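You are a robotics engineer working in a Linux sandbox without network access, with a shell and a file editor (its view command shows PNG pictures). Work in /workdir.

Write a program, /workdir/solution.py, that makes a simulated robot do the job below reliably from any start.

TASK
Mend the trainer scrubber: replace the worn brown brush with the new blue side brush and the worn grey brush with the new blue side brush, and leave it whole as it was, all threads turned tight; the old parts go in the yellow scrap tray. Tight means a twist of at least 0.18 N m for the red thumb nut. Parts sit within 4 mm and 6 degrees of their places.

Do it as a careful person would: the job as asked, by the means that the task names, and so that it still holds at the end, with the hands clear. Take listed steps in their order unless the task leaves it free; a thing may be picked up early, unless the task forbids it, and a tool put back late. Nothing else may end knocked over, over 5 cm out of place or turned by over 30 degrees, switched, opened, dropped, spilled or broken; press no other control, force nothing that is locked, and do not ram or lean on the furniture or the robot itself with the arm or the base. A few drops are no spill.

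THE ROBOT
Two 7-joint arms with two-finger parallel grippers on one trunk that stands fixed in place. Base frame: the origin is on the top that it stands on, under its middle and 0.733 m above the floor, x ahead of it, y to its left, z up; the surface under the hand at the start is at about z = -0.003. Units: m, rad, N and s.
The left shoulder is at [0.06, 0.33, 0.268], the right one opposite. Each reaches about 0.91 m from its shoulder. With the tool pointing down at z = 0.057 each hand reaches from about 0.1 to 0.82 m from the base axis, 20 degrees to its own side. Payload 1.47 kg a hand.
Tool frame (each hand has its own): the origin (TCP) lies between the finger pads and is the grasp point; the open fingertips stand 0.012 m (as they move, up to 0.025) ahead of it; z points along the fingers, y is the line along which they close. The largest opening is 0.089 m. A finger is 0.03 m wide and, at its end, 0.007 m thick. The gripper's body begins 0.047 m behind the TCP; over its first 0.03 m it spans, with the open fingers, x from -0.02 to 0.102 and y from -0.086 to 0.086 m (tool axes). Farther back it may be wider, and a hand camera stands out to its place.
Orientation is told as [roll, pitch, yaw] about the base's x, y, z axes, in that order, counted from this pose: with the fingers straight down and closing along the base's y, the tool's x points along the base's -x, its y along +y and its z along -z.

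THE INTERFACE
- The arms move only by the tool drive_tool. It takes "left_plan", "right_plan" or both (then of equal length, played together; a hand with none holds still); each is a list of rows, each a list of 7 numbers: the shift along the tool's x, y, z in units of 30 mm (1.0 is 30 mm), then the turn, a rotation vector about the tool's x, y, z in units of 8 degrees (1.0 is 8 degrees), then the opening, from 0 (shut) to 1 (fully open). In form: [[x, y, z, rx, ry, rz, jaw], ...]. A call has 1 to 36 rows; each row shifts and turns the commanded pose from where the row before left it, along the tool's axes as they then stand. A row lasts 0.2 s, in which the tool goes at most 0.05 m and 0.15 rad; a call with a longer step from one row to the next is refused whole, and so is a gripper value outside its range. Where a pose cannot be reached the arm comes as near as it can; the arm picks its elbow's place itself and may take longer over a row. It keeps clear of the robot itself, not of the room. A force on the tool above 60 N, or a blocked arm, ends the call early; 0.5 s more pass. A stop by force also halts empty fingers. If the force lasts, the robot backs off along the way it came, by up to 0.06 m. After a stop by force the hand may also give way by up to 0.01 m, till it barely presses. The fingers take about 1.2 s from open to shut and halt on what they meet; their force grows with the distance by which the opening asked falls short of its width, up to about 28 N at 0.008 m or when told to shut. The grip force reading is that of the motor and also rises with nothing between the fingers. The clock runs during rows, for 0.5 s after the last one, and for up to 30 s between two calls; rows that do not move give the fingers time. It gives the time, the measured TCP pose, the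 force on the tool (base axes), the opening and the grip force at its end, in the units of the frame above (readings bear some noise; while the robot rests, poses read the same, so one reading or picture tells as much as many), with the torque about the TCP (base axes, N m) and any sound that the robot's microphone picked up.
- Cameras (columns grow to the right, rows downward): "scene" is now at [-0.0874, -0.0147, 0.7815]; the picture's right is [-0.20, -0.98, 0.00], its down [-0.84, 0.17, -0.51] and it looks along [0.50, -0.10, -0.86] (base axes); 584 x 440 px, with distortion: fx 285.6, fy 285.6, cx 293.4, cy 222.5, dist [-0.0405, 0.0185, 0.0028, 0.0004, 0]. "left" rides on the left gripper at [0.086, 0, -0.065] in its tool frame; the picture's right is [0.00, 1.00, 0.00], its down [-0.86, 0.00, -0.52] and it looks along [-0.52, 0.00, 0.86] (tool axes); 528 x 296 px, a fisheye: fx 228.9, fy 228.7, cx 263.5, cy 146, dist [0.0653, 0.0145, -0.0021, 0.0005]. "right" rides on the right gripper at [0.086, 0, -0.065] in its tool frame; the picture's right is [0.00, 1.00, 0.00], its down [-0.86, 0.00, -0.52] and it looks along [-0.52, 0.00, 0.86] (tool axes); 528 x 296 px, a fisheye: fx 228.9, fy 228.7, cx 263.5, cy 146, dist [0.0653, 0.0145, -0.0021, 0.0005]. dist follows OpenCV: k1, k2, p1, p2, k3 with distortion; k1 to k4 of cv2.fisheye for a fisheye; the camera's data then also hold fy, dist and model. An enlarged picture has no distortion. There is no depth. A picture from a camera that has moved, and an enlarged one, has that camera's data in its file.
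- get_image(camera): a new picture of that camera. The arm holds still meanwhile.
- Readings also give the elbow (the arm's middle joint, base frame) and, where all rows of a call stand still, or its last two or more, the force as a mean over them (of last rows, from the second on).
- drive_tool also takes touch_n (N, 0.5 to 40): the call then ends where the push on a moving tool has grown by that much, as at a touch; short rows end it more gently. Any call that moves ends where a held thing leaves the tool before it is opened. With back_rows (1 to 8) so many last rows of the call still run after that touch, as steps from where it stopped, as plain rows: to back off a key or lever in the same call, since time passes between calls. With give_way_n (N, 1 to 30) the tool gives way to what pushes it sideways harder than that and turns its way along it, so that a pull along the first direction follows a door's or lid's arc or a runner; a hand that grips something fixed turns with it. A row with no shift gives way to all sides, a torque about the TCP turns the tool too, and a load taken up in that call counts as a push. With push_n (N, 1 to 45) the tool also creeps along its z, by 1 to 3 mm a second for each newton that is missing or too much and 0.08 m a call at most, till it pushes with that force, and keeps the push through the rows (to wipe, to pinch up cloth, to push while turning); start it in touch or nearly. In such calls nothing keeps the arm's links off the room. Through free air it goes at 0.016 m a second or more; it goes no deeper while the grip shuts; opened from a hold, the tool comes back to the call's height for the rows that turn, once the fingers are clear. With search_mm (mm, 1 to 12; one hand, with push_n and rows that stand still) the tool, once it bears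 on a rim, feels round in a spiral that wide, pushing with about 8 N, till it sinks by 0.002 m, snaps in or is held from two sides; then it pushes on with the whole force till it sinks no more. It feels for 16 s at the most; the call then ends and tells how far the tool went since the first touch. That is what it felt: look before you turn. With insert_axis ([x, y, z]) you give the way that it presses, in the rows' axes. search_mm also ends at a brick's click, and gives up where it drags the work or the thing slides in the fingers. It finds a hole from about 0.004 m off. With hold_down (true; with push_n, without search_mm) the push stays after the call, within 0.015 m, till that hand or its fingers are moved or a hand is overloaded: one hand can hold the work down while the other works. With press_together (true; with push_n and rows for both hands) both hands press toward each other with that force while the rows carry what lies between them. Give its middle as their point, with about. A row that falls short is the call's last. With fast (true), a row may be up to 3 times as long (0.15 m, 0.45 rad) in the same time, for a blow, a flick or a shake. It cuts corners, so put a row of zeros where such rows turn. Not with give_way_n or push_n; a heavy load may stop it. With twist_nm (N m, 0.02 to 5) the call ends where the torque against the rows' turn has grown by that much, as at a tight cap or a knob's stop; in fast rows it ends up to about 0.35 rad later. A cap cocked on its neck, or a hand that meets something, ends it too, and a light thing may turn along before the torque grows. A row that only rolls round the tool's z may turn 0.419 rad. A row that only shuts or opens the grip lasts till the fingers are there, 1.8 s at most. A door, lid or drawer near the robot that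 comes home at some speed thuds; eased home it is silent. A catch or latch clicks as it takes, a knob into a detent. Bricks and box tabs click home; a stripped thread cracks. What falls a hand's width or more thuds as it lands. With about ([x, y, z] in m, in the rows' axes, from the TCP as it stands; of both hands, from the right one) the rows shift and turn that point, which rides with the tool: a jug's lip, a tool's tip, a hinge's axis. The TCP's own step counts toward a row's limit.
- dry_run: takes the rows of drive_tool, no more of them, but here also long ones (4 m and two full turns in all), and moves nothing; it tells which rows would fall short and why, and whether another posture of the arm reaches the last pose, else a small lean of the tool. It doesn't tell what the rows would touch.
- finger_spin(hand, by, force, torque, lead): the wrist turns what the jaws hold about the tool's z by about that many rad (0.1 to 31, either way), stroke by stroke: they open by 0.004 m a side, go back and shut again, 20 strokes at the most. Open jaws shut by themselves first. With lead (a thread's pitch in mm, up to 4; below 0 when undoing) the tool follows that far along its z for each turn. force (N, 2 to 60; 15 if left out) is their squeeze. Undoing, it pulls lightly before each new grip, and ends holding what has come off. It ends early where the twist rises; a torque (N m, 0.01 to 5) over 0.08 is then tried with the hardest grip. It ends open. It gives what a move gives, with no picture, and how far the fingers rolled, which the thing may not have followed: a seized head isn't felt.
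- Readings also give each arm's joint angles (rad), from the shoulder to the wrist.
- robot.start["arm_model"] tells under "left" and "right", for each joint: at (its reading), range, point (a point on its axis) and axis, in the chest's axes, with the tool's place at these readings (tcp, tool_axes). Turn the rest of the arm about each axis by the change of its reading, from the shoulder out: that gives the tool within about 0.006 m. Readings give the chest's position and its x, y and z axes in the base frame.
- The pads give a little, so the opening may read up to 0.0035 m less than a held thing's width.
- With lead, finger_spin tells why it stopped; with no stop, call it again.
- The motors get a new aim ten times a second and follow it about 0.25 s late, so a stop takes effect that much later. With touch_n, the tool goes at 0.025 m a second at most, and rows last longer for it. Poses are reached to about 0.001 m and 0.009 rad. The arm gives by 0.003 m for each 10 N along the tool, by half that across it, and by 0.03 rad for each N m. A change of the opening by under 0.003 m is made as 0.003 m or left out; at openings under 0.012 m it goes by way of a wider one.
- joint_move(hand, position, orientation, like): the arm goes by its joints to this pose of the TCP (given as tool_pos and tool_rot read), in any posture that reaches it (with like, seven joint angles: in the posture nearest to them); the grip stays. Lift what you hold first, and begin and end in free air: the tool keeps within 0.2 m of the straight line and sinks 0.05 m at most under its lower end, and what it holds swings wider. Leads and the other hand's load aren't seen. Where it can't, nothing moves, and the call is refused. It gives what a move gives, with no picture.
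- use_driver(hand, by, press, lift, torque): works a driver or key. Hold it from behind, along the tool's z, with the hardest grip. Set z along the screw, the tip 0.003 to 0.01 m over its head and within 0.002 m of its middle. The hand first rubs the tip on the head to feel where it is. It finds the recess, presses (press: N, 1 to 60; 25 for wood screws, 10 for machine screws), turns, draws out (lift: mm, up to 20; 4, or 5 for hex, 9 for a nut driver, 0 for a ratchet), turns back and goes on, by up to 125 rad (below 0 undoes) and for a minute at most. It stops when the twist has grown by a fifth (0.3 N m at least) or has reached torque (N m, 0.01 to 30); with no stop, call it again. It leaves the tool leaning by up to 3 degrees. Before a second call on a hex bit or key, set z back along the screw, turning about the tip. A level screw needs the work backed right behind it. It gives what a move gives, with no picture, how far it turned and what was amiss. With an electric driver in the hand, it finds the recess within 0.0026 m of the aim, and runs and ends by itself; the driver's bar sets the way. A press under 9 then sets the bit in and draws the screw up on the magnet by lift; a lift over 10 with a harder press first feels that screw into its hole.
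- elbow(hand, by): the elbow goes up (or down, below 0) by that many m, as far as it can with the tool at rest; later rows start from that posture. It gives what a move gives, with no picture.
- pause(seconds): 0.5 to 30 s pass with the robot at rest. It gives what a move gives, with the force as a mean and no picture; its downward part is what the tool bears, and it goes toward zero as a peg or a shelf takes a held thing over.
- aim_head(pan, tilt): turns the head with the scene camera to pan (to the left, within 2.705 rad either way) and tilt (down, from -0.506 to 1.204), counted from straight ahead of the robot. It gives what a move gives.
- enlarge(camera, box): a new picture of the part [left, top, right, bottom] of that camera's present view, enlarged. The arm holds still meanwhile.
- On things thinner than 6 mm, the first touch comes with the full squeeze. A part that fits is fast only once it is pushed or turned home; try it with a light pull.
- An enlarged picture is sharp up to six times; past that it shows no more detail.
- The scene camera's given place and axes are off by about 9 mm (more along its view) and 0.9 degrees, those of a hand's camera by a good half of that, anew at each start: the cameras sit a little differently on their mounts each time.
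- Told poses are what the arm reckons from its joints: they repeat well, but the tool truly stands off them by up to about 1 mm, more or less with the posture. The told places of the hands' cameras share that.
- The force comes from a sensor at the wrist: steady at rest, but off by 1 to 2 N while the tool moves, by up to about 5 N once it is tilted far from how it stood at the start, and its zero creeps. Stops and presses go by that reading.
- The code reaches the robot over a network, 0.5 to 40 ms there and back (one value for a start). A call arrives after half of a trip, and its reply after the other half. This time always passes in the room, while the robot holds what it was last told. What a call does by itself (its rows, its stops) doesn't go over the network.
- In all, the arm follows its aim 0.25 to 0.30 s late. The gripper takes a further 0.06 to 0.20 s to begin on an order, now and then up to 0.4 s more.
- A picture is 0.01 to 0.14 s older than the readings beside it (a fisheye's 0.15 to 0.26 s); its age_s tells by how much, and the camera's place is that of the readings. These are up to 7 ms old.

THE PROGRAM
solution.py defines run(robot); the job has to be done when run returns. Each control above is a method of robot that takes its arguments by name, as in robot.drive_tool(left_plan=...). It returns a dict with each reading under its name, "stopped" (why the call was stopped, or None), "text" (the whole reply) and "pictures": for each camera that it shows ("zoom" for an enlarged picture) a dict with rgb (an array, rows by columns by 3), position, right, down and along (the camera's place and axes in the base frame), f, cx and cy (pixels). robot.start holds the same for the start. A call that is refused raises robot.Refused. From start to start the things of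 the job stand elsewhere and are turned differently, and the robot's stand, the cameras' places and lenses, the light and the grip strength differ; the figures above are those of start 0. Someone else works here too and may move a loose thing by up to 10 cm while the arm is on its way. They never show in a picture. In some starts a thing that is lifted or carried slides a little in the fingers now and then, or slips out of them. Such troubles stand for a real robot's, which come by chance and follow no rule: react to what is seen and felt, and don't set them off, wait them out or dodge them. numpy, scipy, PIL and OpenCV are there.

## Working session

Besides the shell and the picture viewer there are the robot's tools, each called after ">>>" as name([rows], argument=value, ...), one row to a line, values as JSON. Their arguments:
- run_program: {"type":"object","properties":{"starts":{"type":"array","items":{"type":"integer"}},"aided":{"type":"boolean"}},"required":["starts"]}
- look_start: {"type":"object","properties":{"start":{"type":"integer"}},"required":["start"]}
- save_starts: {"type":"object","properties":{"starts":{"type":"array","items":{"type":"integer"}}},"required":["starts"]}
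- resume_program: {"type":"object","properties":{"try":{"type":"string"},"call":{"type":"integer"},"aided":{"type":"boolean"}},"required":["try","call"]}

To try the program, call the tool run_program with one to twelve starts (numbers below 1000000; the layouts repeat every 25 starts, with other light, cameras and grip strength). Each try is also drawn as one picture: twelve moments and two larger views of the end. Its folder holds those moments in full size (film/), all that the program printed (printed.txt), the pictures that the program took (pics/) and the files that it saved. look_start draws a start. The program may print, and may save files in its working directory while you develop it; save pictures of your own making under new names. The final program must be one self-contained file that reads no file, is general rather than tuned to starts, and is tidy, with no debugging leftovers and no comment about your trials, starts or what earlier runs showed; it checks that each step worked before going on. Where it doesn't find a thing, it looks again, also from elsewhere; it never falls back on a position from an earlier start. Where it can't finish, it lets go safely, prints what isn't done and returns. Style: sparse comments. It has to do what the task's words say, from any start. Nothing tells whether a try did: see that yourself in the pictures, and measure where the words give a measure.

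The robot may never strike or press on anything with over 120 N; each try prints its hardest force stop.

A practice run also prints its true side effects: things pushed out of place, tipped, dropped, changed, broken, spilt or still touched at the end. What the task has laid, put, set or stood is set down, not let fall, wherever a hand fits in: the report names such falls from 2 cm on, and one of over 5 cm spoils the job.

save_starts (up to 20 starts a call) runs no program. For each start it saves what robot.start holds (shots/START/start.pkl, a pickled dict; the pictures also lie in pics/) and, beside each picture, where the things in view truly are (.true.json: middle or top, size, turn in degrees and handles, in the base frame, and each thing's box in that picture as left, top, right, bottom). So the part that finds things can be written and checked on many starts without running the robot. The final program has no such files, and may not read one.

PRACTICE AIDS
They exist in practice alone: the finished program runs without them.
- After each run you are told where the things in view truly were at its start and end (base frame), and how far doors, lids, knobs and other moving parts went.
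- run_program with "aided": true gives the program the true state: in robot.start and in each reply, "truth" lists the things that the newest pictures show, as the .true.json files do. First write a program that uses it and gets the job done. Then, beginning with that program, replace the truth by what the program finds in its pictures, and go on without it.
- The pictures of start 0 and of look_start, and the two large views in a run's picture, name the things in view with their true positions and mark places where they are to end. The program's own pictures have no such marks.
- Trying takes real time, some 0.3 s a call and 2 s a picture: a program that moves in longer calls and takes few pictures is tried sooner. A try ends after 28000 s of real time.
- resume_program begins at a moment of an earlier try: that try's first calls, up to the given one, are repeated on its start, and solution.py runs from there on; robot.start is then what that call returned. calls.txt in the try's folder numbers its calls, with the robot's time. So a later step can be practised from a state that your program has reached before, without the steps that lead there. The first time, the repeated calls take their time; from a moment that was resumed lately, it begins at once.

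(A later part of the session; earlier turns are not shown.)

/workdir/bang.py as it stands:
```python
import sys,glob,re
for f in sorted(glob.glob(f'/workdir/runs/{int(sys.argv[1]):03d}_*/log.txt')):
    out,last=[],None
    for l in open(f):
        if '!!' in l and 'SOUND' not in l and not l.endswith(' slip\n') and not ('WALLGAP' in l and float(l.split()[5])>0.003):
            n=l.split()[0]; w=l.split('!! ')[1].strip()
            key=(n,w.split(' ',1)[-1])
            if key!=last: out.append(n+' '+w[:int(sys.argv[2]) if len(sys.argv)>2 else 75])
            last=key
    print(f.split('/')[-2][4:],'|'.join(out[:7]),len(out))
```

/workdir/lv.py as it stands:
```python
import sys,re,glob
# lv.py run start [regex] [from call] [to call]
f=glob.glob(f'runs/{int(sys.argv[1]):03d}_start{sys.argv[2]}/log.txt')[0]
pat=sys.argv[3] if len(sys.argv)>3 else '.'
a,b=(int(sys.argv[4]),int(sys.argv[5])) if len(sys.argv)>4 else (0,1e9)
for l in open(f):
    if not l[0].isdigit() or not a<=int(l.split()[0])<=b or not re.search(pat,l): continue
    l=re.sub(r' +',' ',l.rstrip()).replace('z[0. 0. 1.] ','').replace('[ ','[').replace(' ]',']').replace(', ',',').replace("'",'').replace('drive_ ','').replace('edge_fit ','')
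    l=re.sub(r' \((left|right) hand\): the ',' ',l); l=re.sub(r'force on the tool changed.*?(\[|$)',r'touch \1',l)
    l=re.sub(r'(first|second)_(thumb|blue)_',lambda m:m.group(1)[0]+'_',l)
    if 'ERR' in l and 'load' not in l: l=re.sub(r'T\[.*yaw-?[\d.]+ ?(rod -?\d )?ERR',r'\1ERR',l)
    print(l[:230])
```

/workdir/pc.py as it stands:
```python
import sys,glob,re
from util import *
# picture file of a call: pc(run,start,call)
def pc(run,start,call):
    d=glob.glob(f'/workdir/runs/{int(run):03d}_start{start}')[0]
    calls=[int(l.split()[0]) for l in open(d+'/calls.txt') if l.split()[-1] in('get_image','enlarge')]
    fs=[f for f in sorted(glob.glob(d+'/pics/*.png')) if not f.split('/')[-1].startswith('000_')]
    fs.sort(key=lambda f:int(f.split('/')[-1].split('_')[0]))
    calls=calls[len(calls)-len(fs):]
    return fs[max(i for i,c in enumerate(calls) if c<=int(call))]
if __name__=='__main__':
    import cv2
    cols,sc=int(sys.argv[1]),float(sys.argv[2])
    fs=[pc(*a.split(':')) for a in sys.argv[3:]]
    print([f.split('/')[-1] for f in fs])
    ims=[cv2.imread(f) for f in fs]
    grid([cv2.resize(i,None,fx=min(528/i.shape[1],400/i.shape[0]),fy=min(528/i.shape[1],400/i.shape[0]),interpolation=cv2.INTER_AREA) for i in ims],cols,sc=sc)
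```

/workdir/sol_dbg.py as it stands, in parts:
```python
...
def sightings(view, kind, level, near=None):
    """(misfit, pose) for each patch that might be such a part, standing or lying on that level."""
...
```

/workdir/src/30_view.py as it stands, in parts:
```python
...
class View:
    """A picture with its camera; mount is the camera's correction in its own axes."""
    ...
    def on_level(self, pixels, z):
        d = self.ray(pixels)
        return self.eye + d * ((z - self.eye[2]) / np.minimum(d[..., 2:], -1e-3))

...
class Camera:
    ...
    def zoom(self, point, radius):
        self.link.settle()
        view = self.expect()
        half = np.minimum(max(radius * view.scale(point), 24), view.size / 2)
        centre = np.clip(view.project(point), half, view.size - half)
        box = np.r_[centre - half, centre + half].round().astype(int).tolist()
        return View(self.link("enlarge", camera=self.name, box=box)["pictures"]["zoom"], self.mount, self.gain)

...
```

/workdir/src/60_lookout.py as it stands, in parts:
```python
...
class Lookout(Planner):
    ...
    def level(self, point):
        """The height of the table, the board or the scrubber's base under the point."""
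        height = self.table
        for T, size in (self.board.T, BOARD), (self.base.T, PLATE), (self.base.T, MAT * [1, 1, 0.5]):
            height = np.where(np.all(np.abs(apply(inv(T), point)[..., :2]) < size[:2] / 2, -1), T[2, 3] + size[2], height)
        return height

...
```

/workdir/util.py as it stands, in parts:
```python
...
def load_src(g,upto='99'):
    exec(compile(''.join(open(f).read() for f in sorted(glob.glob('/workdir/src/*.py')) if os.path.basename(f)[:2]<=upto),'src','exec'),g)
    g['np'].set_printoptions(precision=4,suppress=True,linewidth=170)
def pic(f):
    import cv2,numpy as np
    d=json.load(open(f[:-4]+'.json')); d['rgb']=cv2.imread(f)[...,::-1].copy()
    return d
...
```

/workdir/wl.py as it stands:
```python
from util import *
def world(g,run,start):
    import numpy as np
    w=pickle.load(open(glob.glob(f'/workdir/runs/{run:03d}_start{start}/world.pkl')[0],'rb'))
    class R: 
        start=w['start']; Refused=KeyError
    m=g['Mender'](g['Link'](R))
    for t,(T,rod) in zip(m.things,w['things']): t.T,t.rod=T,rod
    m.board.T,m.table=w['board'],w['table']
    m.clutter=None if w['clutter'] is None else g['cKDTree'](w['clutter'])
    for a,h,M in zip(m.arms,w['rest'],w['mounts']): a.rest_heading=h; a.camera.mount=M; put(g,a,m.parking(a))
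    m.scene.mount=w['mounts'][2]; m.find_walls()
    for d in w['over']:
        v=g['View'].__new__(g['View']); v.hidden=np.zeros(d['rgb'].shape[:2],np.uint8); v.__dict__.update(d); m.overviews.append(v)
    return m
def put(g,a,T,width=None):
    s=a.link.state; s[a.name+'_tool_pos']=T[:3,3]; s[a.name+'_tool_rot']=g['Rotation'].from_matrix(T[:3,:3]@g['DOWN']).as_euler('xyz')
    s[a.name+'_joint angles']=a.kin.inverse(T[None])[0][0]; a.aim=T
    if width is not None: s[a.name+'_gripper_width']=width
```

>>> run_program(starts=[11,43], aided=true)

```text
start 11: the program ran to its end; ended at 1057 s after 715 calls; force stops 0; side effects: none; picture: runs/026_start11/film.png
truly, at the start (base frame, m): trainer scrubber base middle [0.498, -0.042, 0.08], turned -6.0 degrees; silver tie bar middle [0.498, -0.042, 0.134], turned -6.0 degrees; blue side brush middle [0.29, -0.121, 0.056], turned -18.0 degrees; blue side brush middle [0.31, 0.034, 0.056], turned -6.0 degrees; red thumb nut middle [0.426, -0.034, 0.151], turned 35.0 degrees; red thumb nut middle [0.569, -0.05, 0.151], turned 25.0 degrees; worn brown brush middle [0.426, -0.034, 0.074], turned -6.0 degrees; worn grey brush middle [0.569, -0.05, 0.074], turned -6.0 degrees; scrap tray top [0.883, -0.068, -0.003], turned 12.0 degrees
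truly, at the end (base frame, m): trainer scrubber base middle [0.483, -0.031, 0.08], turned -14.0 degrees; silver tie bar middle [0.484, -0.031, 0.134], turned -14.0 degrees; blue side brush middle [0.414, -0.013, 0.074], turned -22.0 degrees; blue side brush middle [0.553, -0.049, 0.074], turned 112.0 degrees; red thumb nut middle [0.181, -0.004, 0.002], turned 114.0 degrees; red thumb nut middle [0.338, 0.156, 0.002], turned -128.0 degrees; worn brown brush middle [0.872, -0.122, 0.048], turned 28.0 degrees; worn grey brush middle [0.853, -0.025, 0.048], turned -93.0 degrees; scrap tray top [0.883, -0.068, -0.003], turned 12.0 degrees; scrubber leaflet middle [0.626, 0.22, 0.126], turned -12.0 degrees
Stopped: the scrubber was not made out. Not done: put the tie bar back; screw the first thumb nut on tight; screw the second thumb nut on tight.

start 43: the program ran to its end; ended at 751 s after 519 calls; force stops 0; side effects: none; picture: runs/026_start43/film.png
truly, at the start (base frame, m): trainer scrubber base middle [0.465, 0.018, 0.077], turned 0.0 degrees; silver tie bar middle [0.465, 0.018, 0.131], turned 0.0 degrees; blue side brush middle [0.249, -0.122, 0.041], turned 116.0 degrees; blue side brush middle [0.468, -0.076, 0.053], turned -72.0 degrees; red thumb nut middle [0.393, 0.018, 0.147], turned 0.0 degrees; red thumb nut middle [0.537, 0.018, 0.149], turned -72.0 degrees; worn brown brush middle [0.393, 0.018, 0.071], turned 0.0 degrees; worn grey brush middle [0.537, 0.018, 0.071], turned 0.0 degrees; scrap tray top [0.835, 0.001, -0.005], turned -13.0 degrees; scrubber leaflet middle [0.55, 0.295, 0.123], turned -5.0 degrees; scrubber work board middle [0.455, 0.028, -0.003], turned 0.0 degrees
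truly, at the end (base frame, m): trainer scrubber base middle [0.465, 0.018, 0.077], turned 0.0 degrees; silver tie bar middle [0.465, 0.018, 0.131], turned 0.0 degrees; blue side brush middle [0.393, 0.019, 0.071], turned 144.0 degrees; blue side brush middle [0.537, 0.018, 0.071], turned -37.0 degrees; red thumb nut middle [0.289, -0.021, 0.018], turned -156.0 degrees; red thumb nut middle [0.266, 0.018, 0.011], turned 114.0 degrees; worn brown brush middle [0.801, -0.042, 0.045], turned -73.0 degrees; worn grey brush middle [0.846, 0.049, 0.045], turned 78.0 degrees; scrap tray top [0.835, 0.001, -0.005], turned -13.0 degrees; scrubber leaflet middle [0.55, 0.295, 0.123], turned -5.0 degrees
Stopped: no hand gets at the first thumb nut. Not done: screw the first thumb nut on tight; screw the second thumb nut on tight.
```

```bash
cd /workdir; python bang.py 26 170 | head -60
```

```text
start11 332 put_in_tray the scrap tray is not where it was|396 travel a part slipped out of the right hand|496 pick_up the tie bar is not in the fingers as it should be|557 put_on the tie bar does not sit in its place|598 inspect the scrubber was not made out|637 inspect the scrubber was not made out|676 inspect the scrubber was not made out 8
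start43 145 travel a part slipped out of the left hand|340 WALLGAP left -0.024 [-0.429  0.778  0.815]|415 travel a part slipped out of the left hand|460 tip_over no hand gets at the first thumb nut|471 tip_over no hand gets at the first thumb nut|482 tip_over no hand gets at the first thumb nut|493 tip_over no hand gets at the first thumb nut 9
```

```bash
cd /workdir; python lv.py 26 11 . 470 560 | grep -v edge_fit | cut -c1-230 | head -90
```

```text
473 672s . r {touch_n: 4} [0.5707,-0.0495,0.2337] F [0.1,-0.3,0.0] T [0.05,0.03,0.0] w 0.0552 j [-0.38,-0.01]
474 679s . r {touch_n: 11} [0.5709,-0.0493,0.1217] F [3.1,-0.6,0.7] T [-0.03,-0.14,0.0] w 0.0552 j [-0.337,-0.035]
475 681s . r {touch_n: 7} [0.5708,-0.0492,0.1132] F [3.6,-0.8,0.4] T [-0.03,-0.1,0.0] w 0.0552 j [-0.332,-0.037] row 9 touch 
475 681s > measure_load right
477 682s < hub_edges = (T[0.5701 -0.0495 0.0754] z[-0.006 -0.003 1.] yaw-156.5,0.4125)
477 682s < hub_edges = (T[0.57 -0.0496 0.0754] z[-0.006 -0.003 1.] yaw-156.5,0.415)
477 682s < measure_load = True T[-0.0007 0. 0.0378] z[-0.009 0.001 -1.] yaw-180.0ERR new [1.1 -0.5 1.4] yaw 81.5 tilt 0/0.4
477 682s < slide_on = T[0.5701 -0.0495 0.0745] yaw-6.2
477 682s > let_go right T[0.5701 -0.0495 0.0745] yaw-6.2
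480 686s > measure right s_brush
482 687s < hub_edges = (T[0.5699 -0.0494 0.076] z[0.001 0. 1.] yaw-6.2,0.6072)
482 687s < measure = True rod 1 ERR new [0.9 -0.4 2.] yaw -126.2 tilt 0/0.0
482 687s > persist put_on tie_bar 1
482 687s > put_on tie_bar 1
482 687s > fetch tie_bar <lambda>
482 687s > inspect right
482 687s > travel right T[0.4963 -0.0626 0.24] z[0. 0. -1.] yaw83.9
485 691s < scrubber_edges = (T[0.4988 -0.0425 0.006] yaw-6.2,0.5323)
486 691s < stud_edges = (T[0.4268 -0.035 0.0805] yaw-6.2,0.5113)
487 691s < stud_edges = (T[0.5702 -0.0503 0.0805] yaw-6.2,0.5785)
487 691s < inspect = View ERR base [0.5 -0.6 0.5] yaw -0.1 tilt 0/0.0
487 691s > pick_up tie_bar right T[0. 0. 0.0194] z[0. 0. -1.] yaw180.0 T[0.4617 -0.1998 0.0217] z[0. 0. -1.] yaw-6.2
487 691s > travel right T[0.4617 -0.1998 0.1117] z[0. 0. -1.] yaw-6.2
489 696s > measure right tie_bar
491 698s < bar_edges = (T[0.4622 -0.2 0.0026] z[-0. -0. 1.] yaw173.9,0.7205)
491 698s < measure = True rod 0 ERR bar [0.2 0. 1.6] yaw 179.9 tilt 0/0.0
495 703s . r {touch_n: 4} [0.463,-0.2002,0.0213] F [0.1,-0.4,0.3] T [0.06,0.02,-0.01] w 0.0456 j [-0.309,0.281]
496 704s !! pick_up the tie bar is not in the fingers as it should be
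496 704s !! fetch the tie bar is not in the fingers as it should be
496 704s !! put_on the tie bar is not in the fingers as it should be
496 704s > recover
498 707s > back_out right
499 709s . r {touch_n: 6} [0.4631,-0.1998,0.0419] F [0.3,-0.1,0.5] T [0.03,0.05,-0.01] w 0.01 j [-0.328,0.316]
500 711s . r {touch_n: 6} [0.4627,-0.1999,0.0625] F [0.2,-0.3,0.3] T [0.05,0.04,-0.01] w 0.01 j [-0.34,0.347]
500 711s < back_out = True
500 711s > inspect right
500 711s > travel right T[0.4963 -0.0625 0.24] z[0. 0. -1.] yaw83.9
503 716s < scrubber_edges = (T[0.4985 -0.0424 0.006] yaw-6.2,0.5298)
504 716s < stud_edges = (T[0.4266 -0.0349 0.0805] yaw-6.2,0.5398)
505 716s < stud_edges = (T[0.5701 -0.0502 0.0805] yaw-6.2,0.5441)
505 716s < inspect = View ERR base [0.3 -0.5 0.5] yaw -0.1 tilt 0/0.0
505 716s > put_on tie_bar 1
505 716s > fetch tie_bar <lambda>
505 716s > pick_up tie_bar right T[0. 0. 0.0194] z[0. 0. -1.] yaw180.0 T[0.4622 -0.2 0.0219] z[0. 0. -1.] yaw-6.1
505 716s > travel right T[0.4622 -0.2 0.1119] z[0. 0. -1.] yaw-6.1
506 721s > measure right tie_bar
508 722s < bar_edges = (T[0.4578 -0.2072 0.0026] z[-0. -0. 1.] yaw174.8,0.01667)
510 722s < bar_edges = (T[0.4578 -0.2718 -0.0027] z[0.033 -0.005 0.999] yaw173.0,0.6042)
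510 722s < bar_side_edges = (T[0.4582 -0.2691 -0.0184] z[0.149 0.989 -0.001] yaw171.4,0.4133)
511 722s < bar_edges = (T[0.5346 -0.0077 -0.0068] z[0.005 0.061 0.998] yaw84.8,0.3423)
511 722s < bar_side_edges = (T[0.5407 -0.0198 0.0148] z[0.992 -0.126 0.] yaw82.7,0.5991)
512 722s < bar_edges = (T[0.4219 -0.0481 0.0959] z[-0.096 0.105 0.99] yaw131.9,0.2787)
512 722s < bar_side_edges = (T[0.4451 -0.0825 0.1018] z[0.74 0.673 -0.001] yaw132.3,0.493)
512 722s < measure = True rod 0 ERR bar [-0.2 -0.8 -3.7] yaw 179.0 tilt 0/1.9
512 722s > pick_up tie_bar right T[0. 0. 0.0194] z[0. 0. -1.] yaw180.0 T[0.4585 -0.2719 0.0167] z[-0.033 0.005 -0.999] yaw-7.0
512 722s > travel right T[0.4614 -0.2723 0.1066] z[-0.033 0.005 -0.999] yaw-7.0
513 738s > measure right tie_bar
515 739s < bar_edges = (T[0.4571 -0.2714 -0.0015] z[0.033 -0.005 0.999] yaw174.2,0.6815)
515 739s < measure = True rod 0 ERR bar [-0.9 -0.4 -2.5] yaw -179.8 tilt 0/1.9
519 744s . r {touch_n: 4} [0.4586,-0.2719,0.0183] F [0.5,-0.1,0.4] T [0.01,0.08,-0.01] w 0.0464 j [-0.3,0.119]
520 746s > lift right
521 748s . r {touch_n: 10} [0.4572,-0.2709,0.0418] F [0.3,-0.2,-1.1] T [0.02,0.04,0.0] w 0.026 j [-0.321,0.155]
521 748s > measure_load right
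523 749s < bar_edges = (T[0.4563 -0.2706 0.0226] z[0.021 -0.002 1.] yaw174.7,0.6661)
523 749s < bar_edges = (T[0.4565 -0.2704 0.0235] z[0.012 -0.001 1.] yaw174.8,0.6854)
523 749s < measure_load = True T[-0.0005 -0.0003 0.0191] z[-0.007 -0. -1.] yaw179.9ERR bar [0.3 0.4 -0.4] yaw 179.7 tilt 0/1.2
523 749s < fetch = right
523 749s > slide_on right 1 T[0.4983 -0.0425 0.1345] yaw-6.1
523 749s > travel right T[0.4952 -0.0777 0.2066] z[-0.007 0.001 -1.] yaw-6.2
527 754s < stud_edges = (T[0.5697 -0.0494 0.0805] yaw-6.1,0.505)
527 754s > measure_load right
528 754s < bar_edges = (T[0.4948 -0.0774 0.1884] z[-0.005 -0.005 1.] yaw174.0,0.6139)
528 754s < bar_edges = (T[0.495 -0.0772 0.1895] z[-0.02 -0.003 1.] yaw173.8,0.6086)
528 754s < measure_load = True T[-0.0004 -0.0006 0.0185] z[-0.011 0. -1.] yaw179.8ERR bar [-0.2 0.6 -0.6] yaw 180.0 tilt 1/0.4
532 759s . r {touch_n: 4} [0.4984,-0.0422,0.1727] F [0.3,-0.3,-1.2] T [0.04,0.05,-0.01] w 0.026 j [-0.082,0.674]
533 760s . r {touch_n: 11} [0.4977,-0.0421,0.1613] F [0.7,0.0,-1.2] T [0.03,0.06,0.02] w 0.026 j [-0.08,0.672]
534 763s . r {touch_n: 7} [0.4987,-0.0416,0.1519] F [0.2,-0.4,1.1] T [0.0,0.02,0.0] w 0.026 j [-0.077,0.665] row 9 touch 
534 763s > measure_load right
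536 764s < bar_edges = (T[0.4975 -0.0412 0.1336] z[0.01 -0.006 1.] yaw173.6,0.4065)
536 764s < bar_edges = (T[0.4973 -0.042 0.1374] z[0.026 -0.008 1.] yaw173.6,0.4648)
536 764s < measure_load = True T[-0.0003 -0.0005 0.0148] z[0.015 0.007 -1.] yaw179.8ERR bar [0.3 0. 3.4] yaw 179.6 tilt 0/1.6
537 781s . r {push_n: 6,search_mm: 4} [0.4941,-0.0414,0.1517] F [-1.2,-0.7,5.9] T [-0.08,0.08,0.86] w 0.0264 j [-0.065,0.728] [the right tool went since the first touch: [-0.0042,0.0011,-0.0005]]
538 783s . r {touch_n: 7} [0.4942,-0.0414,0.1517] F [-0.3,1.8,0.8] T [0.0,-0.1,0.49] w 0.0264 j [-0.063,0.73] row 4 touch 
538 783s > measure_load right
540 784s < bar_edges = (T[0.4942 -0.0411 0.1369] z[0.014 -0.011 1.] yaw171.3,0.4503)
540 784s < bar_edges = (T[0.4944 -0.0409 0.1353] z[-0.008 -0.008 1.] yaw171.2,0.441)
540 784s < measure_load = True T[-0.0002 -0.0006 0.0148] z[0.012 0.007 -1.] yaw179.3ERR bar [0.2 -0.1 2.9] yaw 179.3 tilt 0/1.0
541 799s . r {push_n: 6,search_mm: 4} [0.4858,-0.039,0.1515] F [-0.3,-3.2,6.0] T [-0.09,-0.01,-0.04] w 0.026 j [-0.063,0.86] [the right tool went since the first touch: [-0.0084,0.0025,-0.0002]]
542 800s . r {touch_n: 7} [0.4857,-0.0391,0.1515] F [1.1,-1.3,1.1] T [-0.02,0.15,0.07] w 0.026 j [-0.061,0.86] row 4 touch 
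542 800s > measure_load right
```

```bash
cd /workdir; python lv.py 26 11 . 548 600 | cut -c1-200 | head -50; sed -n '/^def scrubber_sighting/,/^def /p' src/40_colour.py
```

```text
548 821s < bar_edges = (T[0.4842 -0.0304 0.1363] z[-0.006 -0.019 1.] yaw167.0,0.3211)
548 821s < bar_edges = (T[0.4839 -0.0304 0.1339] z[0.045 -0.031 0.998] yaw166.9,0.3977)
548 821s < measure_load = True T[-0.0003 -0.0013 0.0172] z[0.058 0.011 -0.998] yaw179.7ERR bar [-0.1 0.6 -0.1] yaw -179.1 tilt 0/3.2
548 821s < slide_on = T[0.4839 -0.0304 0.1345] yaw-6.1
548 821s > let_go right T[0.4839 -0.0304 0.1345] yaw-6.1
551 826s > measure right tie_bar
553 827s < bar_edges = (T[0.4827 -0.0367 0.134] yaw-9.4,0.3221)
555 827s < bar_edges = (T[0.484 -0.0316 0.1394] z[0.004 -0.001 1.] yaw166.2,0.5455)
555 827s < bar_side_edges = (T[0.4946 -0.0284 0.1329] z[0.235 0.972 0.] yaw166.4,0.5604)
556 827s < bar_edges = (T[0.3677 -0.0153 0.001] z[0.344 -0.207 0.916] yaw148.4,0.207)
556 827s < bar_side_edges = (T[0.3546 -0.0137 0.0074] z[0.41 0.912 0.] yaw155.8,0.2672)
557 827s < bar_edges = (T[0.4187 0.0163 0.0836] z[-0.383 0.108 0.917] yaw163.7,0.2602)
557 827s < bar_side_edges = (T[0.3802 0.023 0.0483] z[0.238 0.971 -0.] yaw166.2,0.4006)
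557 827s < measure = True rod 0 ERR bar [-0. -0.6 5.4] yaw -179.8 tilt 0/0.2
557 827s !! put_on the tie bar does not sit in its place
557 827s > recover
559 844s > back_out right
559 844s < back_out = True
559 844s > inspect right
559 844s > travel right T[0.4962 -0.0624 0.24] z[0. 0. -1.] yaw84.0
562 848s < scrubber_edges = (T[0.4862 -0.0246 0.006] yaw-8.5,0.1378)
562 848s > head_sweep
562 848s > travel right T[0.5099 -0.3299 0.468] z[0. 0. -1.] yaw-0.0 0.005
572 862s < head_sweep = (View,View,View)
572 862s > find_scrubber (View,View,View)
572 862s < find_scrubber = False ERR base [15.3 -11.5 0.5] yaw 7.9 tilt 0/0.0
572 862s > travel right T[0.4962 -0.0624 0.24] z[0. 0. -1.] yaw84.0
575 867s < scrubber_edges = (T[0.4833 -0.0357 0.006] yaw-11.1,0.1141)
575 867s > head_sweep
575 867s > travel right T[0.5099 -0.3299 0.468] z[0. 0. -1.] yaw-0.0 0.005
585 880s < head_sweep = (View,View,View)
585 880s > find_scrubber (View,View,View)
585 880s < find_scrubber = False ERR base [15.3 -11.5 0.5] yaw 7.9 tilt 0/0.0
585 880s > travel right T[0.4962 -0.0624 0.24] z[0. 0. -1.] yaw84.0
588 884s < scrubber_edges = (T[0.4831 -0.0355 0.006] yaw-10.9,0.1206)
588 884s > head_sweep
588 884s > travel right T[0.5099 -0.3299 0.468] z[0. 0. -1.] yaw-0.0 0.005
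598 898s < head_sweep = (View,View,View)
598 898s > find_scrubber (View,View,View)
598 898s < find_scrubber = False ERR base [15.3 -11.5 0.5] yaw 7.9 tilt 0/0.0
598 898s !! inspect the scrubber was not made out
598 898s > recover
598 898s > inspect right
598 898s > travel right T[0.4962 -0.0624 0.24] z[0. 0. -1.] yaw84.0
def scrubber_sighting(view, level):
    """The likeliest pair of red nuts over a green plate: how likely, and the plate's pose."""
    nuts, green, best = [], tint(view, "green"), (0, None)
    for hull in blobs(view, "red")[:30]:
        spot = view.on_level(middle(hull), level + SEAT_Z + NUT_H / 2)
        if 0.02 < np.sqrt(cv2.contourArea(hull.astype(np.float32))) / view.scale(spot) < 0.04 and norm(spot) < 1.1:
            nuts.append(spot)
    corners = np.array(list(itertools.product((-0.095, -0.07, 0.07, 0.095), (-0.048, 0.048), [PLATE[2]])))
    for a, b in itertools.combinations(nuts, 2):
        T = pose((a + b) / 2 * [1, 1, 0] + UP * level, rot_z(np.arctan2(*(b - a)[1::-1])))
        likely = np.mean(sample(green, view.project(apply(T, corners))) > 1)
        likely *= np.exp(-((norm(b - a) - 2 * ROD_X) / 0.02) ** 2)
        best = max(best, (likely, T), key=lambda option: option[0])
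    return best
```

```bash
cd /workdir; python lv.py 26 43 . 405 462 | cut -c1-200 | head -70
```

```text
405 603s < stud_edges = (T[0.5372 0.0181 0.0776] yaw-0.4,0.5754)
405 603s < inspect = View ERR base [0. 0. 0.6] yaw 0.1 tilt 0/0.0
405 603s > pick_up tie_bar left T[0. 0. 0.0194] z[0. 0. -1.] yaw180.0 T[0.3659 -0.2213 0.0177] z[0. -0. -1.] yaw-0.0
405 603s > travel left T[0.3659 -0.2213 0.1077] z[0. -0. -1.] yaw-0.0
406 608s > measure left tie_bar
408 609s < bar_edges = (T[0.3659 -0.2215 -0.0009] z[-0. 0. 1.] yaw-179.8,0.7598)
408 609s < measure = True rod 0 ERR bar [-0.1 -0.5 1.1] yaw -179.8 tilt 0/0.0
410 613s . l {touch_n: 4} [0.3658,-0.2211,0.0178] F [0.3,-0.2,0.6] T [0.03,0.03,0.0] w 0.0464 j [0.04,1.086]
411 614s > lift left
412 616s . l {touch_n: 10} [0.3657,-0.2213,0.0438] F [0.3,-0.4,-1.1] T [0.05,0.03,-0.01] w 0.0258 j [0.042,1.086]
412 616s > measure_load left
414 617s < bar_edges = (T[0.3659 -0.2209 0.0244] z[-0.001 0.004 1.] yaw-179.8,0.5739)
414 617s < bar_edges = (T[0.3668 -0.2208 0.0245] z[0.004 0.004 1.] yaw-179.8,0.6412)
414 617s < measure_load = True T[0.0012 -0.0006 0.019] z[0.002 -0. -1.] yaw179.9ERR bar [0.8 0.2 0.5] yaw -179.8 tilt 0/0.3
414 617s < fetch = left
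414 617s > slide_on left 1 T[0.465 0.018 0.1316] yaw0.1
414 617s > travel left T[0.4638 -0.0176 0.2037] z[0.002 0. -1.] yaw-0.0
415 619s . l {} [0.3661,-0.2218,0.1083] F [0.3,-0.2,0.2] T [0.03,0.03,0.0] w 0.0 j [0.044,1.086] row 3 held thing left the tool
415 619s !! travel a part slipped out of the left hand
415 619s !! slide_on a part slipped out of the left hand
415 619s !! put_on a part slipped out of the left hand
415 619s > recover
417 622s > back_out left
417 622s < back_out = True
417 622s > inspect left
417 622s > travel left T[0.4651 -0.002 0.2371] z[0. 0. -1.] yaw90.1
420 626s < scrubber_edges = (T[0.465 0.018 0.0031] yaw-0.4,0.5539)
421 626s < stud_edges = (T[0.3928 0.0176 0.0776] yaw-0.4,0.5116)
422 626s < stud_edges = (T[0.5373 0.0178 0.0776] yaw-0.4,0.5652)
422 626s < inspect = View ERR base [0. -0.3 0.6] yaw 0.1 tilt 0/0.0
422 626s > search tie_bar
422 626s > look_at [0.3673 -0.2212 0.0311] 0.22
422 626s > travel left T[0.3673 -0.2212 0.2511] z[0. 0. -1.] yaw-60.9 0.005
423 632s < look_at = left
423 632s > measure left tie_bar
426 633s < bar_edges = (T[0.3648 -0.2205 -0.0015] z[-0.019 0.001 1.] yaw-0.4,0.8654)
426 633s < bar_side_edges = (T[0.3645 -0.2266 -0.0044] z[-0.013 -1. 0.] yaw-0.8,0.513)
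427 633s < bar_edges = (T[0.4493 -0.0754 0.0438] z[0.301 0.085 0.95] yaw-164.0,0.3656)
427 633s < bar_side_edges = (T[0.4554 -0.0805 0.04] z[-0. 1. 0.] yaw-180.0,0.5554)
428 633s < bar_edges = (T[0.4801 -0.0302 0.0918] z[0.041 0.144 0.989] yaw73.6,0.2864)
428 633s < bar_side_edges = (T[0.4854 -0.0301 0.0852] z[0.96 -0.281 0.001] yaw73.7,0.5199)
428 633s < measure = True rod 0 ERR bar [-0.2 -0.5 0.5] yaw -0.4 tilt 0/1.1
428 633s > put_on tie_bar 1
428 633s > fetch tie_bar <lambda>
428 633s > pick_up tie_bar left T[0. 0. 0.0194] z[0. 0. -1.] yaw180.0 T[0.3645 -0.2205 0.0178] z[0.019 -0.001 -1.] yaw-0.4
428 633s > travel left T[0.3628 -0.2204 0.1078] z[0.019 -0.001 -1.] yaw-0.4
429 649s > measure left tie_bar
431 650s < bar_edges = (T[0.3653 -0.2205 -0.0005] z[-0.019 0.001 1.] yaw-0.0,0.7812)
431 650s < measure = True rod 0 ERR bar [0.3 -0.5 1.5] yaw -0.0 tilt 0/1.1
434 655s . l {touch_n: 4} [0.3645,-0.2207,0.019] F [0.5,-0.3,0.7] T [0.05,0.06,-0.01] w 0.0456 j [-0.014,1.07]
435 656s > lift left
436 658s . l {touch_n: 10} [0.3648,-0.2205,0.0445] F [0.4,-0.4,-1.2] T [0.06,0.06,-0.01] w 0.0258 j [-0.012,1.068]
436 658s > measure_load left
438 659s < bar_edges = (T[0.3653 -0.22 0.025] z[-0.015 0. 1.] yaw179.9,0.4508)
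438 659s < bar_edges = (T[0.3668 -0.2197 0.0241] z[0.006 -0. 1.] yaw180.0,0.6305)
438 659s < measure_load = True T[0.0018 -0.0008 0.02] z[0.018 0. -1.] yaw179.9ERR bar [0.8 0.3 1.1] yaw 180.0 tilt 0/0.3
438 659s < fetch = left
438 659s > slide_on left 1 T[0.465 0.0177 0.1316] yaw0.1
438 659s > travel left T[0.4627 -0.0181 0.2046] z[0.018 -0. -1.] yaw0.0
441 664s < stud_edges = (T[0.5373 0.0188 0.0776] yaw0.1,0.5767)
441 664s > measure_load left
442 664s < bar_edges = (T[0.4644 -0.0171 0.1846] z[-0.003 0.001 1.] yaw-179.8,0.6052)
442 664s < bar_edges = (T[0.4643 -0.0171 0.1844] z[-0.001 0.001 1.] yaw-179.8,0.606)
442 664s < measure_load = True T[0.0014 -0.001 0.0202] z[0.011 0. -1.] yaw-179.9ERR bar [0.4 0.9 0.6] yaw -179.8 tilt 0/0.2
446 668s . l {touch_n: 4} [0.4639,0.0175,0.1719] F [0.4,-0.2,-0.8] T [0.08,0.04,-0.02] w 0.0258 j [-0.112,0.653]
447 670s . l {touch_n: 11} [0.4639,0.0177,0.16] F [0.4,-0.4,-0.9] T [0.06,0.04,-0.01] w 0.0258 j [-0.11,0.651]
448 672s . l {touch_n: 7} [0.4646,0.0174,0.152] F [0.2,-0.3,0.2] T [0.06,-0.03,0.0] w 0.0258 j [-0.108,0.649] row 8 touch 
448 672s > measure_load left
450 673s < bar_edges = (T[0.4655 0.0183 0.1321] z[0.003 -0. 1.] yaw-179.9,0.439)
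450 673s < bar_edges = (T[0.4655 0.0182 0.1323] z[0.003 -0. 1.] yaw-179.9,0.4429)
```

```bash
cd /workdir; python lv.py 26 43 '!!|measure =|search|nut_edges|lying' 140 175 | cut -c1-200 | head -30;  python lv.py 26 43 . 455 472 | cut -c1-200 | head -20; python pc.py 2 0.9 26:43:470 26:43:471
```

```text
144 221s < nut_edges = (T[0.3938 0.0184 0.1762] z[0.005 0.001 1.] yaw-100.1,0.08408)
144 221s < nut_edges = (T[0.3933 0.0197 0.1731] z[0.006 0.006 1.] yaw-100.1,0.5408)
145 227s !! SOUND [heard: thud]
145 227s !! travel a part slipped out of the left hand
145 227s !! carry a part slipped out of the left hand
145 227s !! set_aside a part slipped out of the left hand
145 227s !! unscrew a part slipped out of the left hand
152 236s < nut_edges = (T[0.5366 0.0181 0.1503] yaw0.0,0.5849)
152 236s < nut_edges = (T[0.5366 0.0181 0.1503] yaw0.0,0.5845)
152 236s > search f_nut
156 245s < nut_edges = (T[0.2909 -0.0139 0.1486] yaw-0.2,0.0729)
158 245s < nut_edges = (T[0.2886 -0.0247 0.0211] yaw1.5,0.1623)
161 249s < nut_edges = (T[0.4012 0.0277 0.1567] yaw-0.2,0.1437)
175 268s < nut_edges = (T[0.2889 -0.0265 0.0118] yaw-12.7,0.1252)
455 678s < bar_edges = (T[0.4649 0.0178 0.1328] yaw0.3,0.7173)
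455 678s < measure = True rod -1 ERR bar [-0.1 -0.2 1.8] yaw 0.3 tilt 0/0.0
455 678s > persist screw_on f_nut -1
455 678s > screw_on f_nut -1
455 678s > fetch f_nut <lambda>
455 678s > tip_over f_nut
455 678s > search f_nut
455 678s > look_at [0.4707 0.258 0.0311] 0.17
455 678s > travel right T[0.442 0.2168 0.1935] z[0.169 0.242 -0.955] yaw55.1 0.005
455 678s > travel left T[0.5101 0.3299 0.4682] z[0. 0. -1.] yaw-0.0 0.005
457 686s < look_at = right
457 686s > measure right f_nut
459 687s > lying_fit right f_nut T[0.4576 0.27 0.0067] z[-0.171 -0.985 0.] yaw80.2
460 687s < lying_fit = T[0.4578 0.2687 0.0085] z[-0.164 -0.986 0.] yaw80.6
460 687s < measure = True rod 0 ERR nut [191.8 250.7 -2.5] yaw -33.4 tilt 0/90.0
460 687s !! tip_over no hand gets at the first thumb nut
460 687s !! fetch no hand gets at the first thumb nut
460 687s !! screw_on no hand gets at the first thumb nut
460 687s > recover
462 691s > back_out right
['518_right.png', '519_zoom.png']
```

View /workdir/pics/m.png

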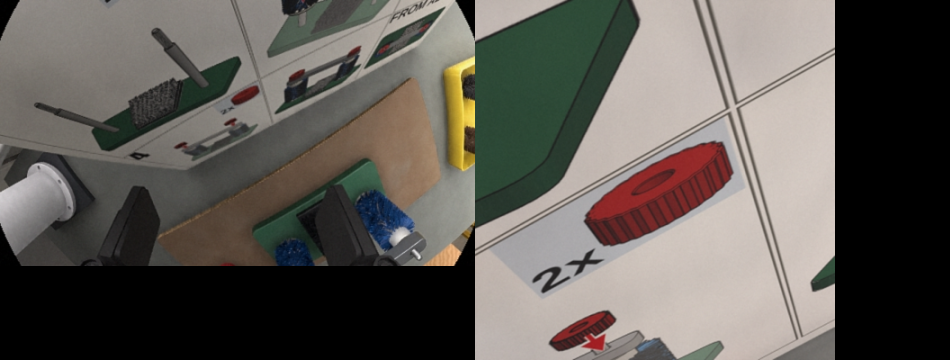

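```bash
cd /workdir; python lv.py 26 43 . 152 200 | grep -v travel | cut -c1-200 | head -50; python pc.py 3 0.8 26:43:157 26:43:158 26:43:175; sed -n 1,112p src/40_colour.py
```

```text
152 236s < nut_edges = (T[0.5366 0.0181 0.1503] yaw0.0,0.5849)
152 236s < nut_edges = (T[0.5366 0.0181 0.1503] yaw0.0,0.5845)
152 236s < inspect = View ERR base [-0.2 0. 0.6] yaw 0.1 tilt 0/0.0
152 236s > search f_nut
152 236s > look_at [0.2824 -0.0061 0.0311] 0.22
154 244s < look_at = right
154 244s > measure right f_nut
156 245s < nut_edges = (T[0.2909 -0.0139 0.1486] yaw-0.2,0.0729)
158 245s < nut_edges = (T[0.2886 -0.0247 0.0211] yaw1.5,0.1623)
158 245s < measure = False rod 0 ERR nut [-8.6 11.9 128.6] yaw 150.8 tilt 90/0.0
158 245s > look_at [0.3929 0.0185 0.0311] 0.22
159 248s < look_at = right
159 248s > measure right f_nut
161 249s < nut_edges = (T[0.4012 0.0277 0.1567] yaw-0.2,0.1437)
162 249s < measure = False rod 0 ERR nut [-144.1 0.5 -1.4] yaw 71.8 tilt 0/0.0
162 249s > head_sweep
172 262s < head_sweep = (View,View,View)
172 262s > look_at [0.2882 -0.0153 0.0311] 0.22
173 267s < look_at = right
173 267s > measure right f_nut
175 268s < nut_edges = (T[0.2889 -0.0265 0.0118] yaw-12.7,0.1252)
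177 268s < nut_edges = (T[0.2973 -0.0183 0.0288] yaw-2.1,0.1685)
177 268s < measure = False rod 0 ERR nut [-2.8 2.7 3.5] yaw 138.3 tilt 90/0.0
177 268s > look_at [0.564 0.02 0.0311] 0.22
178 270s < look_at = right
178 270s > measure right f_nut
180 272s < nut_edges = (T[0.5715 0.0165 0.1307] yaw114.1,0.1582)
181 272s < measure = False rod 0 ERR nut [27. 2. -21.3] yaw -173.9 tilt 0/0.0
181 272s > look_at [0.549 0.3114 0.0311] 0.17
182 275s < look_at = right
182 275s > measure right f_nut
184 276s > lying_fit right f_nut T[0.4709 0.2583 0.0071] z[0.075 -0.997 0.] yaw94.3
185 276s < lying_fit = T[0.4707 0.258 0.0096] z[-0.074 -0.997 0.] yaw85.8
185 276s < measure = True rod 0 ERR nut [-66.3 240. -139.4] yaw 157.8 tilt 0/90.0
185 276s > unscrew f_nut
185 276s > persist unscrew s_nut
185 276s > unscrew s_nut
185 276s > reach_round s_nut -2.15
188 279s < nut_edges = (T[0.5372 0.0181 0.1496] yaw0.0,0.5938)
188 279s < nut_edges = (T[0.5372 0.0181 0.1496] yaw0.0,0.593)
191 283s < nut_edges = (T[0.5369 0.018 0.1496] yaw0.0,0.6029)
191 283s < nut_edges = (T[0.5369 0.018 0.1497] yaw0.0,0.6039)
195 288s . r {touch_n: 4} [0.5374,0.0181,0.1679] F [-0.3,0.0,0.6] T [-0.01,-0.05,0.01] w 0.0521 j [0.033,2.171]
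197 289s < reach_round = (right,0.001974)
199 292s . r {twist_nm: 1.5} [0.5368,0.0183,0.1686] F [-1.2,-0.7,1.8] T [-0.04,0.05,0.0] w 0.0308 j [0.087,1.838]
200 295s . r {twist_nm: 0.4} [0.5371,0.0179,0.169] F [0.2,0.1,-0.3] T [-0.02,-0.04,-0.03] w 0.0308 j [0.754,-1.894]
['186_right.png', '187_zoom.png', '205_zoom.png']
def tint(view, colour):
    """How strongly each pixel has that colour; 1 is just enough."""
    r, g, b = cv2.split(cv2.GaussianBlur(view.rgb, (0, 0), 0.8).astype(np.float32) * view.gain.astype(np.float32))
    total = r + g + b + 25
    if colour == "red":
        return np.minimum(r - 2 * g + b, 2 * (r - b)) / total / 0.12
    if colour == "blue":
        return np.minimum(b - r, 2 * (b - g)) / total / 0.14
    if colour == "bristly":
        grey = np.log(total + 35)
        grain = cv2.blur(np.abs(grey - cv2.medianBlur(grey, 5)), (3, 3))
        return cv2.medianBlur(np.uint8(np.minimum(grain * 2000, 255)), 9 if view.model else 13) / 40
    if colour == "green":
        return np.minimum(g - r, 3 * (g - b)) / total / 0.05
    return np.minimum(np.minimum(r, g) - b, 3 * g - 1.6 * r) / total / 0.115


def blobs(view, colour, least=12, gap=3):
    """The convex outlines of the patches of that colour, the largest first."""
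    score = tint(view, colour)
    mask = (score > 1).astype(np.uint8)
    if colour == "red" and view.model is None:
        kernel = np.ones((5, 5), np.uint8)
        # The bar mirrors the nut, more faintly.
        strongest = cv2.dilate(cv2.blur(score, (9, 9)), np.ones((81, 81), np.uint8))
        inside = mask & (score > np.minimum(0.7 * strongest, 3))
        seeds = 2 * cv2.erode(inside, kernel) + cv2.erode((score < 0.7).astype(np.uint8), kernel)
        mask = (cv2.watershed(view.rgb, seeds.astype(np.int32)) == 2).astype(np.uint8)
    mask &= ~view.hidden
    kernel = cv2.getStructuringElement(cv2.MORPH_ELLIPSE, (int(gap) | 1,) * 2)
    if colour == "blue":
        mask = cv2.morphologyEx(mask, cv2.MORPH_CLOSE, kernel)
    if colour == "bristly":
        mask = cv2.morphologyEx(cv2.morphologyEx(mask, cv2.MORPH_CLOSE, kernel[::3, ::3]), cv2.MORPH_OPEN, kernel)
    contours = cv2.findContours(mask, cv2.RETR_EXTERNAL, cv2.CHAIN_APPROX_NONE)[0]
    contours = sorted((c for c in contours if cv2.contourArea(c) >= least), key=cv2.contourArea, reverse=True)
    return [cv2.convexHull(c)[:, 0].astype(float) for c in contours]


COMPASS = ring(1, 0, 36)[:, :2]


def extent(pixels):
    return (pixels @ COMPASS.T).max(0)


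def middle(hull):
    return (hull.min(0) + hull.max(0)) / 2


def outline_gaps(view, hull, points):
    """By how many pixels the seen outline stands out beyond that of the model, all round."""
    pixels = view.project(points)
    gaps = extent(hull) + 0.5 - extent(pixels)
    return np.where(view.shows(pixels[(pixels @ COMPASS.T).argmax(0)]), gaps, np.maximum(gaps, 0.05 * gaps))


def outline_fit(view, hull, body, guess, freedom):
    """Fits the body's outline, shifting it and turning it about the vertical; gives pose and misfit."""
    scale = view.scale(guess[:3, 3])

    def moved(u):
        d = u * freedom
        return pose(guess[:3, 3] + d[:3], rot_z(d[3]) @ guess[:3, :3])

    def gaps(u):
        return outline_gaps(view, hull, apply(moved(u), body)) / scale

    def misfit(u):
        gap = gaps(u) / (0.001 + 1 / scale)
        # Something in front may hide a piece of the outline.
        return np.r_[gap / (1 + gap ** 2) ** np.where(gap < 0, 0.35, 0.15), u]

    u = least_squares(misfit, np.zeros(4), max_nfev=25, ftol=1e-3).x
    return moved(u), np.sqrt(np.mean(gaps(u) ** 2))


COLOUR = {"nut": "red", "new": "blue", "worn": "bristly", "tray": "yellow"}
BODY = {"nut": np.vstack([ring(0.0157, z) for z in (-0.008, 0.008)]),
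        "new": np.vstack([ring(BRUSH_R - 0.001, z) for z in (-0.04, 0.04)]),
        "worn": np.vstack([ring(WORN_R - 0.001, z) for z in (-0.04, 0.04)]),
        "tray": np.vstack([rounded_rect(TRAY, 0.012, z) for z in (-0.02, 0.02)])}


def sightings(view, kind, level, near=None):
    """(misfit, pose) for each patch that might be such a part, standing or lying on that level."""
    body, found = BODY[kind], []
    half = body.max(0)
    stances = [(half[2], R) for R in rot_z([0, 0.8, 1.6, 2.4] if kind == "tray" else [0])]
    if kind != "tray":
        stances += [(half[0], R @ rot([0, -np.pi / 2, 0])) for R in rot_z([0, 1, 2])]
    for hull in blobs(view, COLOUR[kind], gap=3 if near is None else min(0.01 * view.scale(near), 21))[:16]:
        spot = view.on_level(middle(hull), level + half.min())
        size = np.sqrt(cv2.contourArea(hull.astype(np.float32))) / view.scale(spot) / norm(half)
        if 0.7 < size < 2.6 and norm(spot) < 1.15 and (near is None or norm(spot - near) < 0.3):
            fits = [outline_fit(view, hull, body, pose(view.on_level(middle(hull), level + z), R),
                                [0.1, 0.1, 0.002 + 0.028 * R[2, 2] * (kind == "nut"), 3]) for z, R in stances]
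            T, misfit = min(fits, key=lambda fit: fit[1] * (1 - 0.3 * fit[0][2, 2]))
            found.append((misfit + 0.003 * (not view.shows(hull).all()), T))
    return sorted(found, key=lambda sighting: sighting[0])


def touching_nuts(view, level):
    """Poses for the two ends of each red patch that is as long as two nuts."""
    found = []
    for hull in blobs(view, "red")[:16]:
        rim = view.on_level(hull, level + 0.75 * NUT_H)
        a = rim[norm(rim - rim.mean(0)).argmax()]
        b = rim[norm(rim - a).argmax()]
        if 3.4 < norm(b - a) / NUT_R < 5.4:
            found += [pose(p + unit(q - p) * NUT_R - UP * NUT_H / 4) for p, q in ((a, b), (b, a))]
    return found
```

View /workdir/pics/m.png

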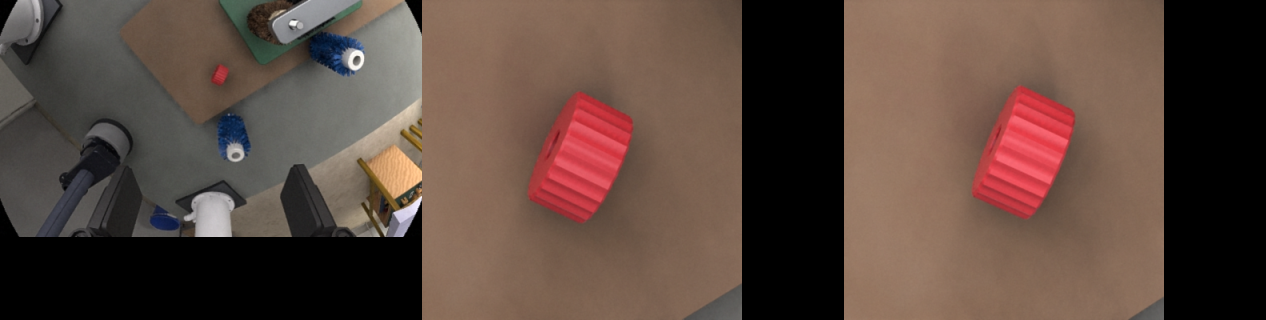

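```bash
cd /workdir; cat > t_n.py <<'E'
from wl import *
load_src(globals())
m=world(globals(),26,43); a=m.arms[1]
d='runs/026_start43/pics/'
for f in sorted(glob.glob(d+'*zoom.png')):
    n=int(os.path.basename(f)[:3])
    if 186<=n<=220 or 500<n<530:
        v=View(pic(f),a.camera.mount,a.camera.gain)
        p=v.on_level(v.c,0.018)
        s=sightings(v,'nut',m.level(p),p)
        if s: print(n,[(round(x*1e3,2),T[:3,3].round(4).tolist(),round(T[2,2],1)) for x,T in s[:2]])
E
python t_n.py; sed -n 1,135p src/30_view.py | grep -n "def \|class "
```

```text
187 [(np.float64(0.24), [0.2917, -0.0172, 0.0198], np.float64(0.0))]
191 [(np.float64(0.22), [0.2917, -0.0173, 0.0193], np.float64(0.0))]
205 [(np.float64(0.26), [0.2917, -0.0172, 0.0198], np.float64(0.0))]
207 [(np.float64(0.25), [0.2917, -0.0171, 0.0197], np.float64(0.0))]
210 [(np.float64(3.14), [0.5387, 0.0189, 0.1523], np.float64(1.0))]
215 [(np.float64(2.47), [0.4707, 0.258, 0.0096], np.float64(0.0))]
502 [(np.float64(2.28), [0.2606, -0.0231, -0.0235], np.float64(1.0))]
507 [(np.float64(1.72), [0.4578, 0.2687, 0.0085], np.float64(0.0))]
513 [(np.float64(1.49), [0.2874, -0.0208, 0.018], np.float64(0.0)), (np.float64(3.34), [0.2625, 0.0172, 0.0081], np.float64(1.0))]
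514 [(np.float64(1.2), [0.2881, -0.0206, 0.0188], np.float64(0.0)), (np.float64(3.52), [0.2556, 0.0135, -0.0033], np.float64(1.0))]
519 [(np.float64(2.03), [0.4648, 0.2616, 0.0083], np.float64(0.0))]
524 [(np.float64(2.74), [0.261, -0.0335, -0.0189], np.float64(1.0)), (np.float64(3.31), [0.2616, 0.0173, 0.0074], np.float64(1.0))]
525 [(np.float64(1.43), [0.2876, -0.0203, 0.0188], np.float64(0.0)), (np.float64(3.44), [0.2564, 0.0142, -0.0013], np.float64(1.0))]
3:class View:
6:    def __init__(self, picture, mount=np.eye(4), gain=np.ones(3)):
18:    def eye(self):
21:    def distort(self, p):
30:    def project(self, points):
38:    def ray(self, pixels):
50:    def on_level(self, pixels, z):
54:    def hide(self, distance):
63:    def shows(self, pixels):
66:    def scale(self, point):
73:class Camera:
74:    def __init__(self, link, name, arm=None):
82:    def balance(self, picture):
92:    def expect(self, T=None):
99:    def wide(self):
104:    def zoom(self, point, radius):
112:    def calibrate(self, sights, leeway):
116:        def misfit(u):
129:def sample(image, pixels):
```

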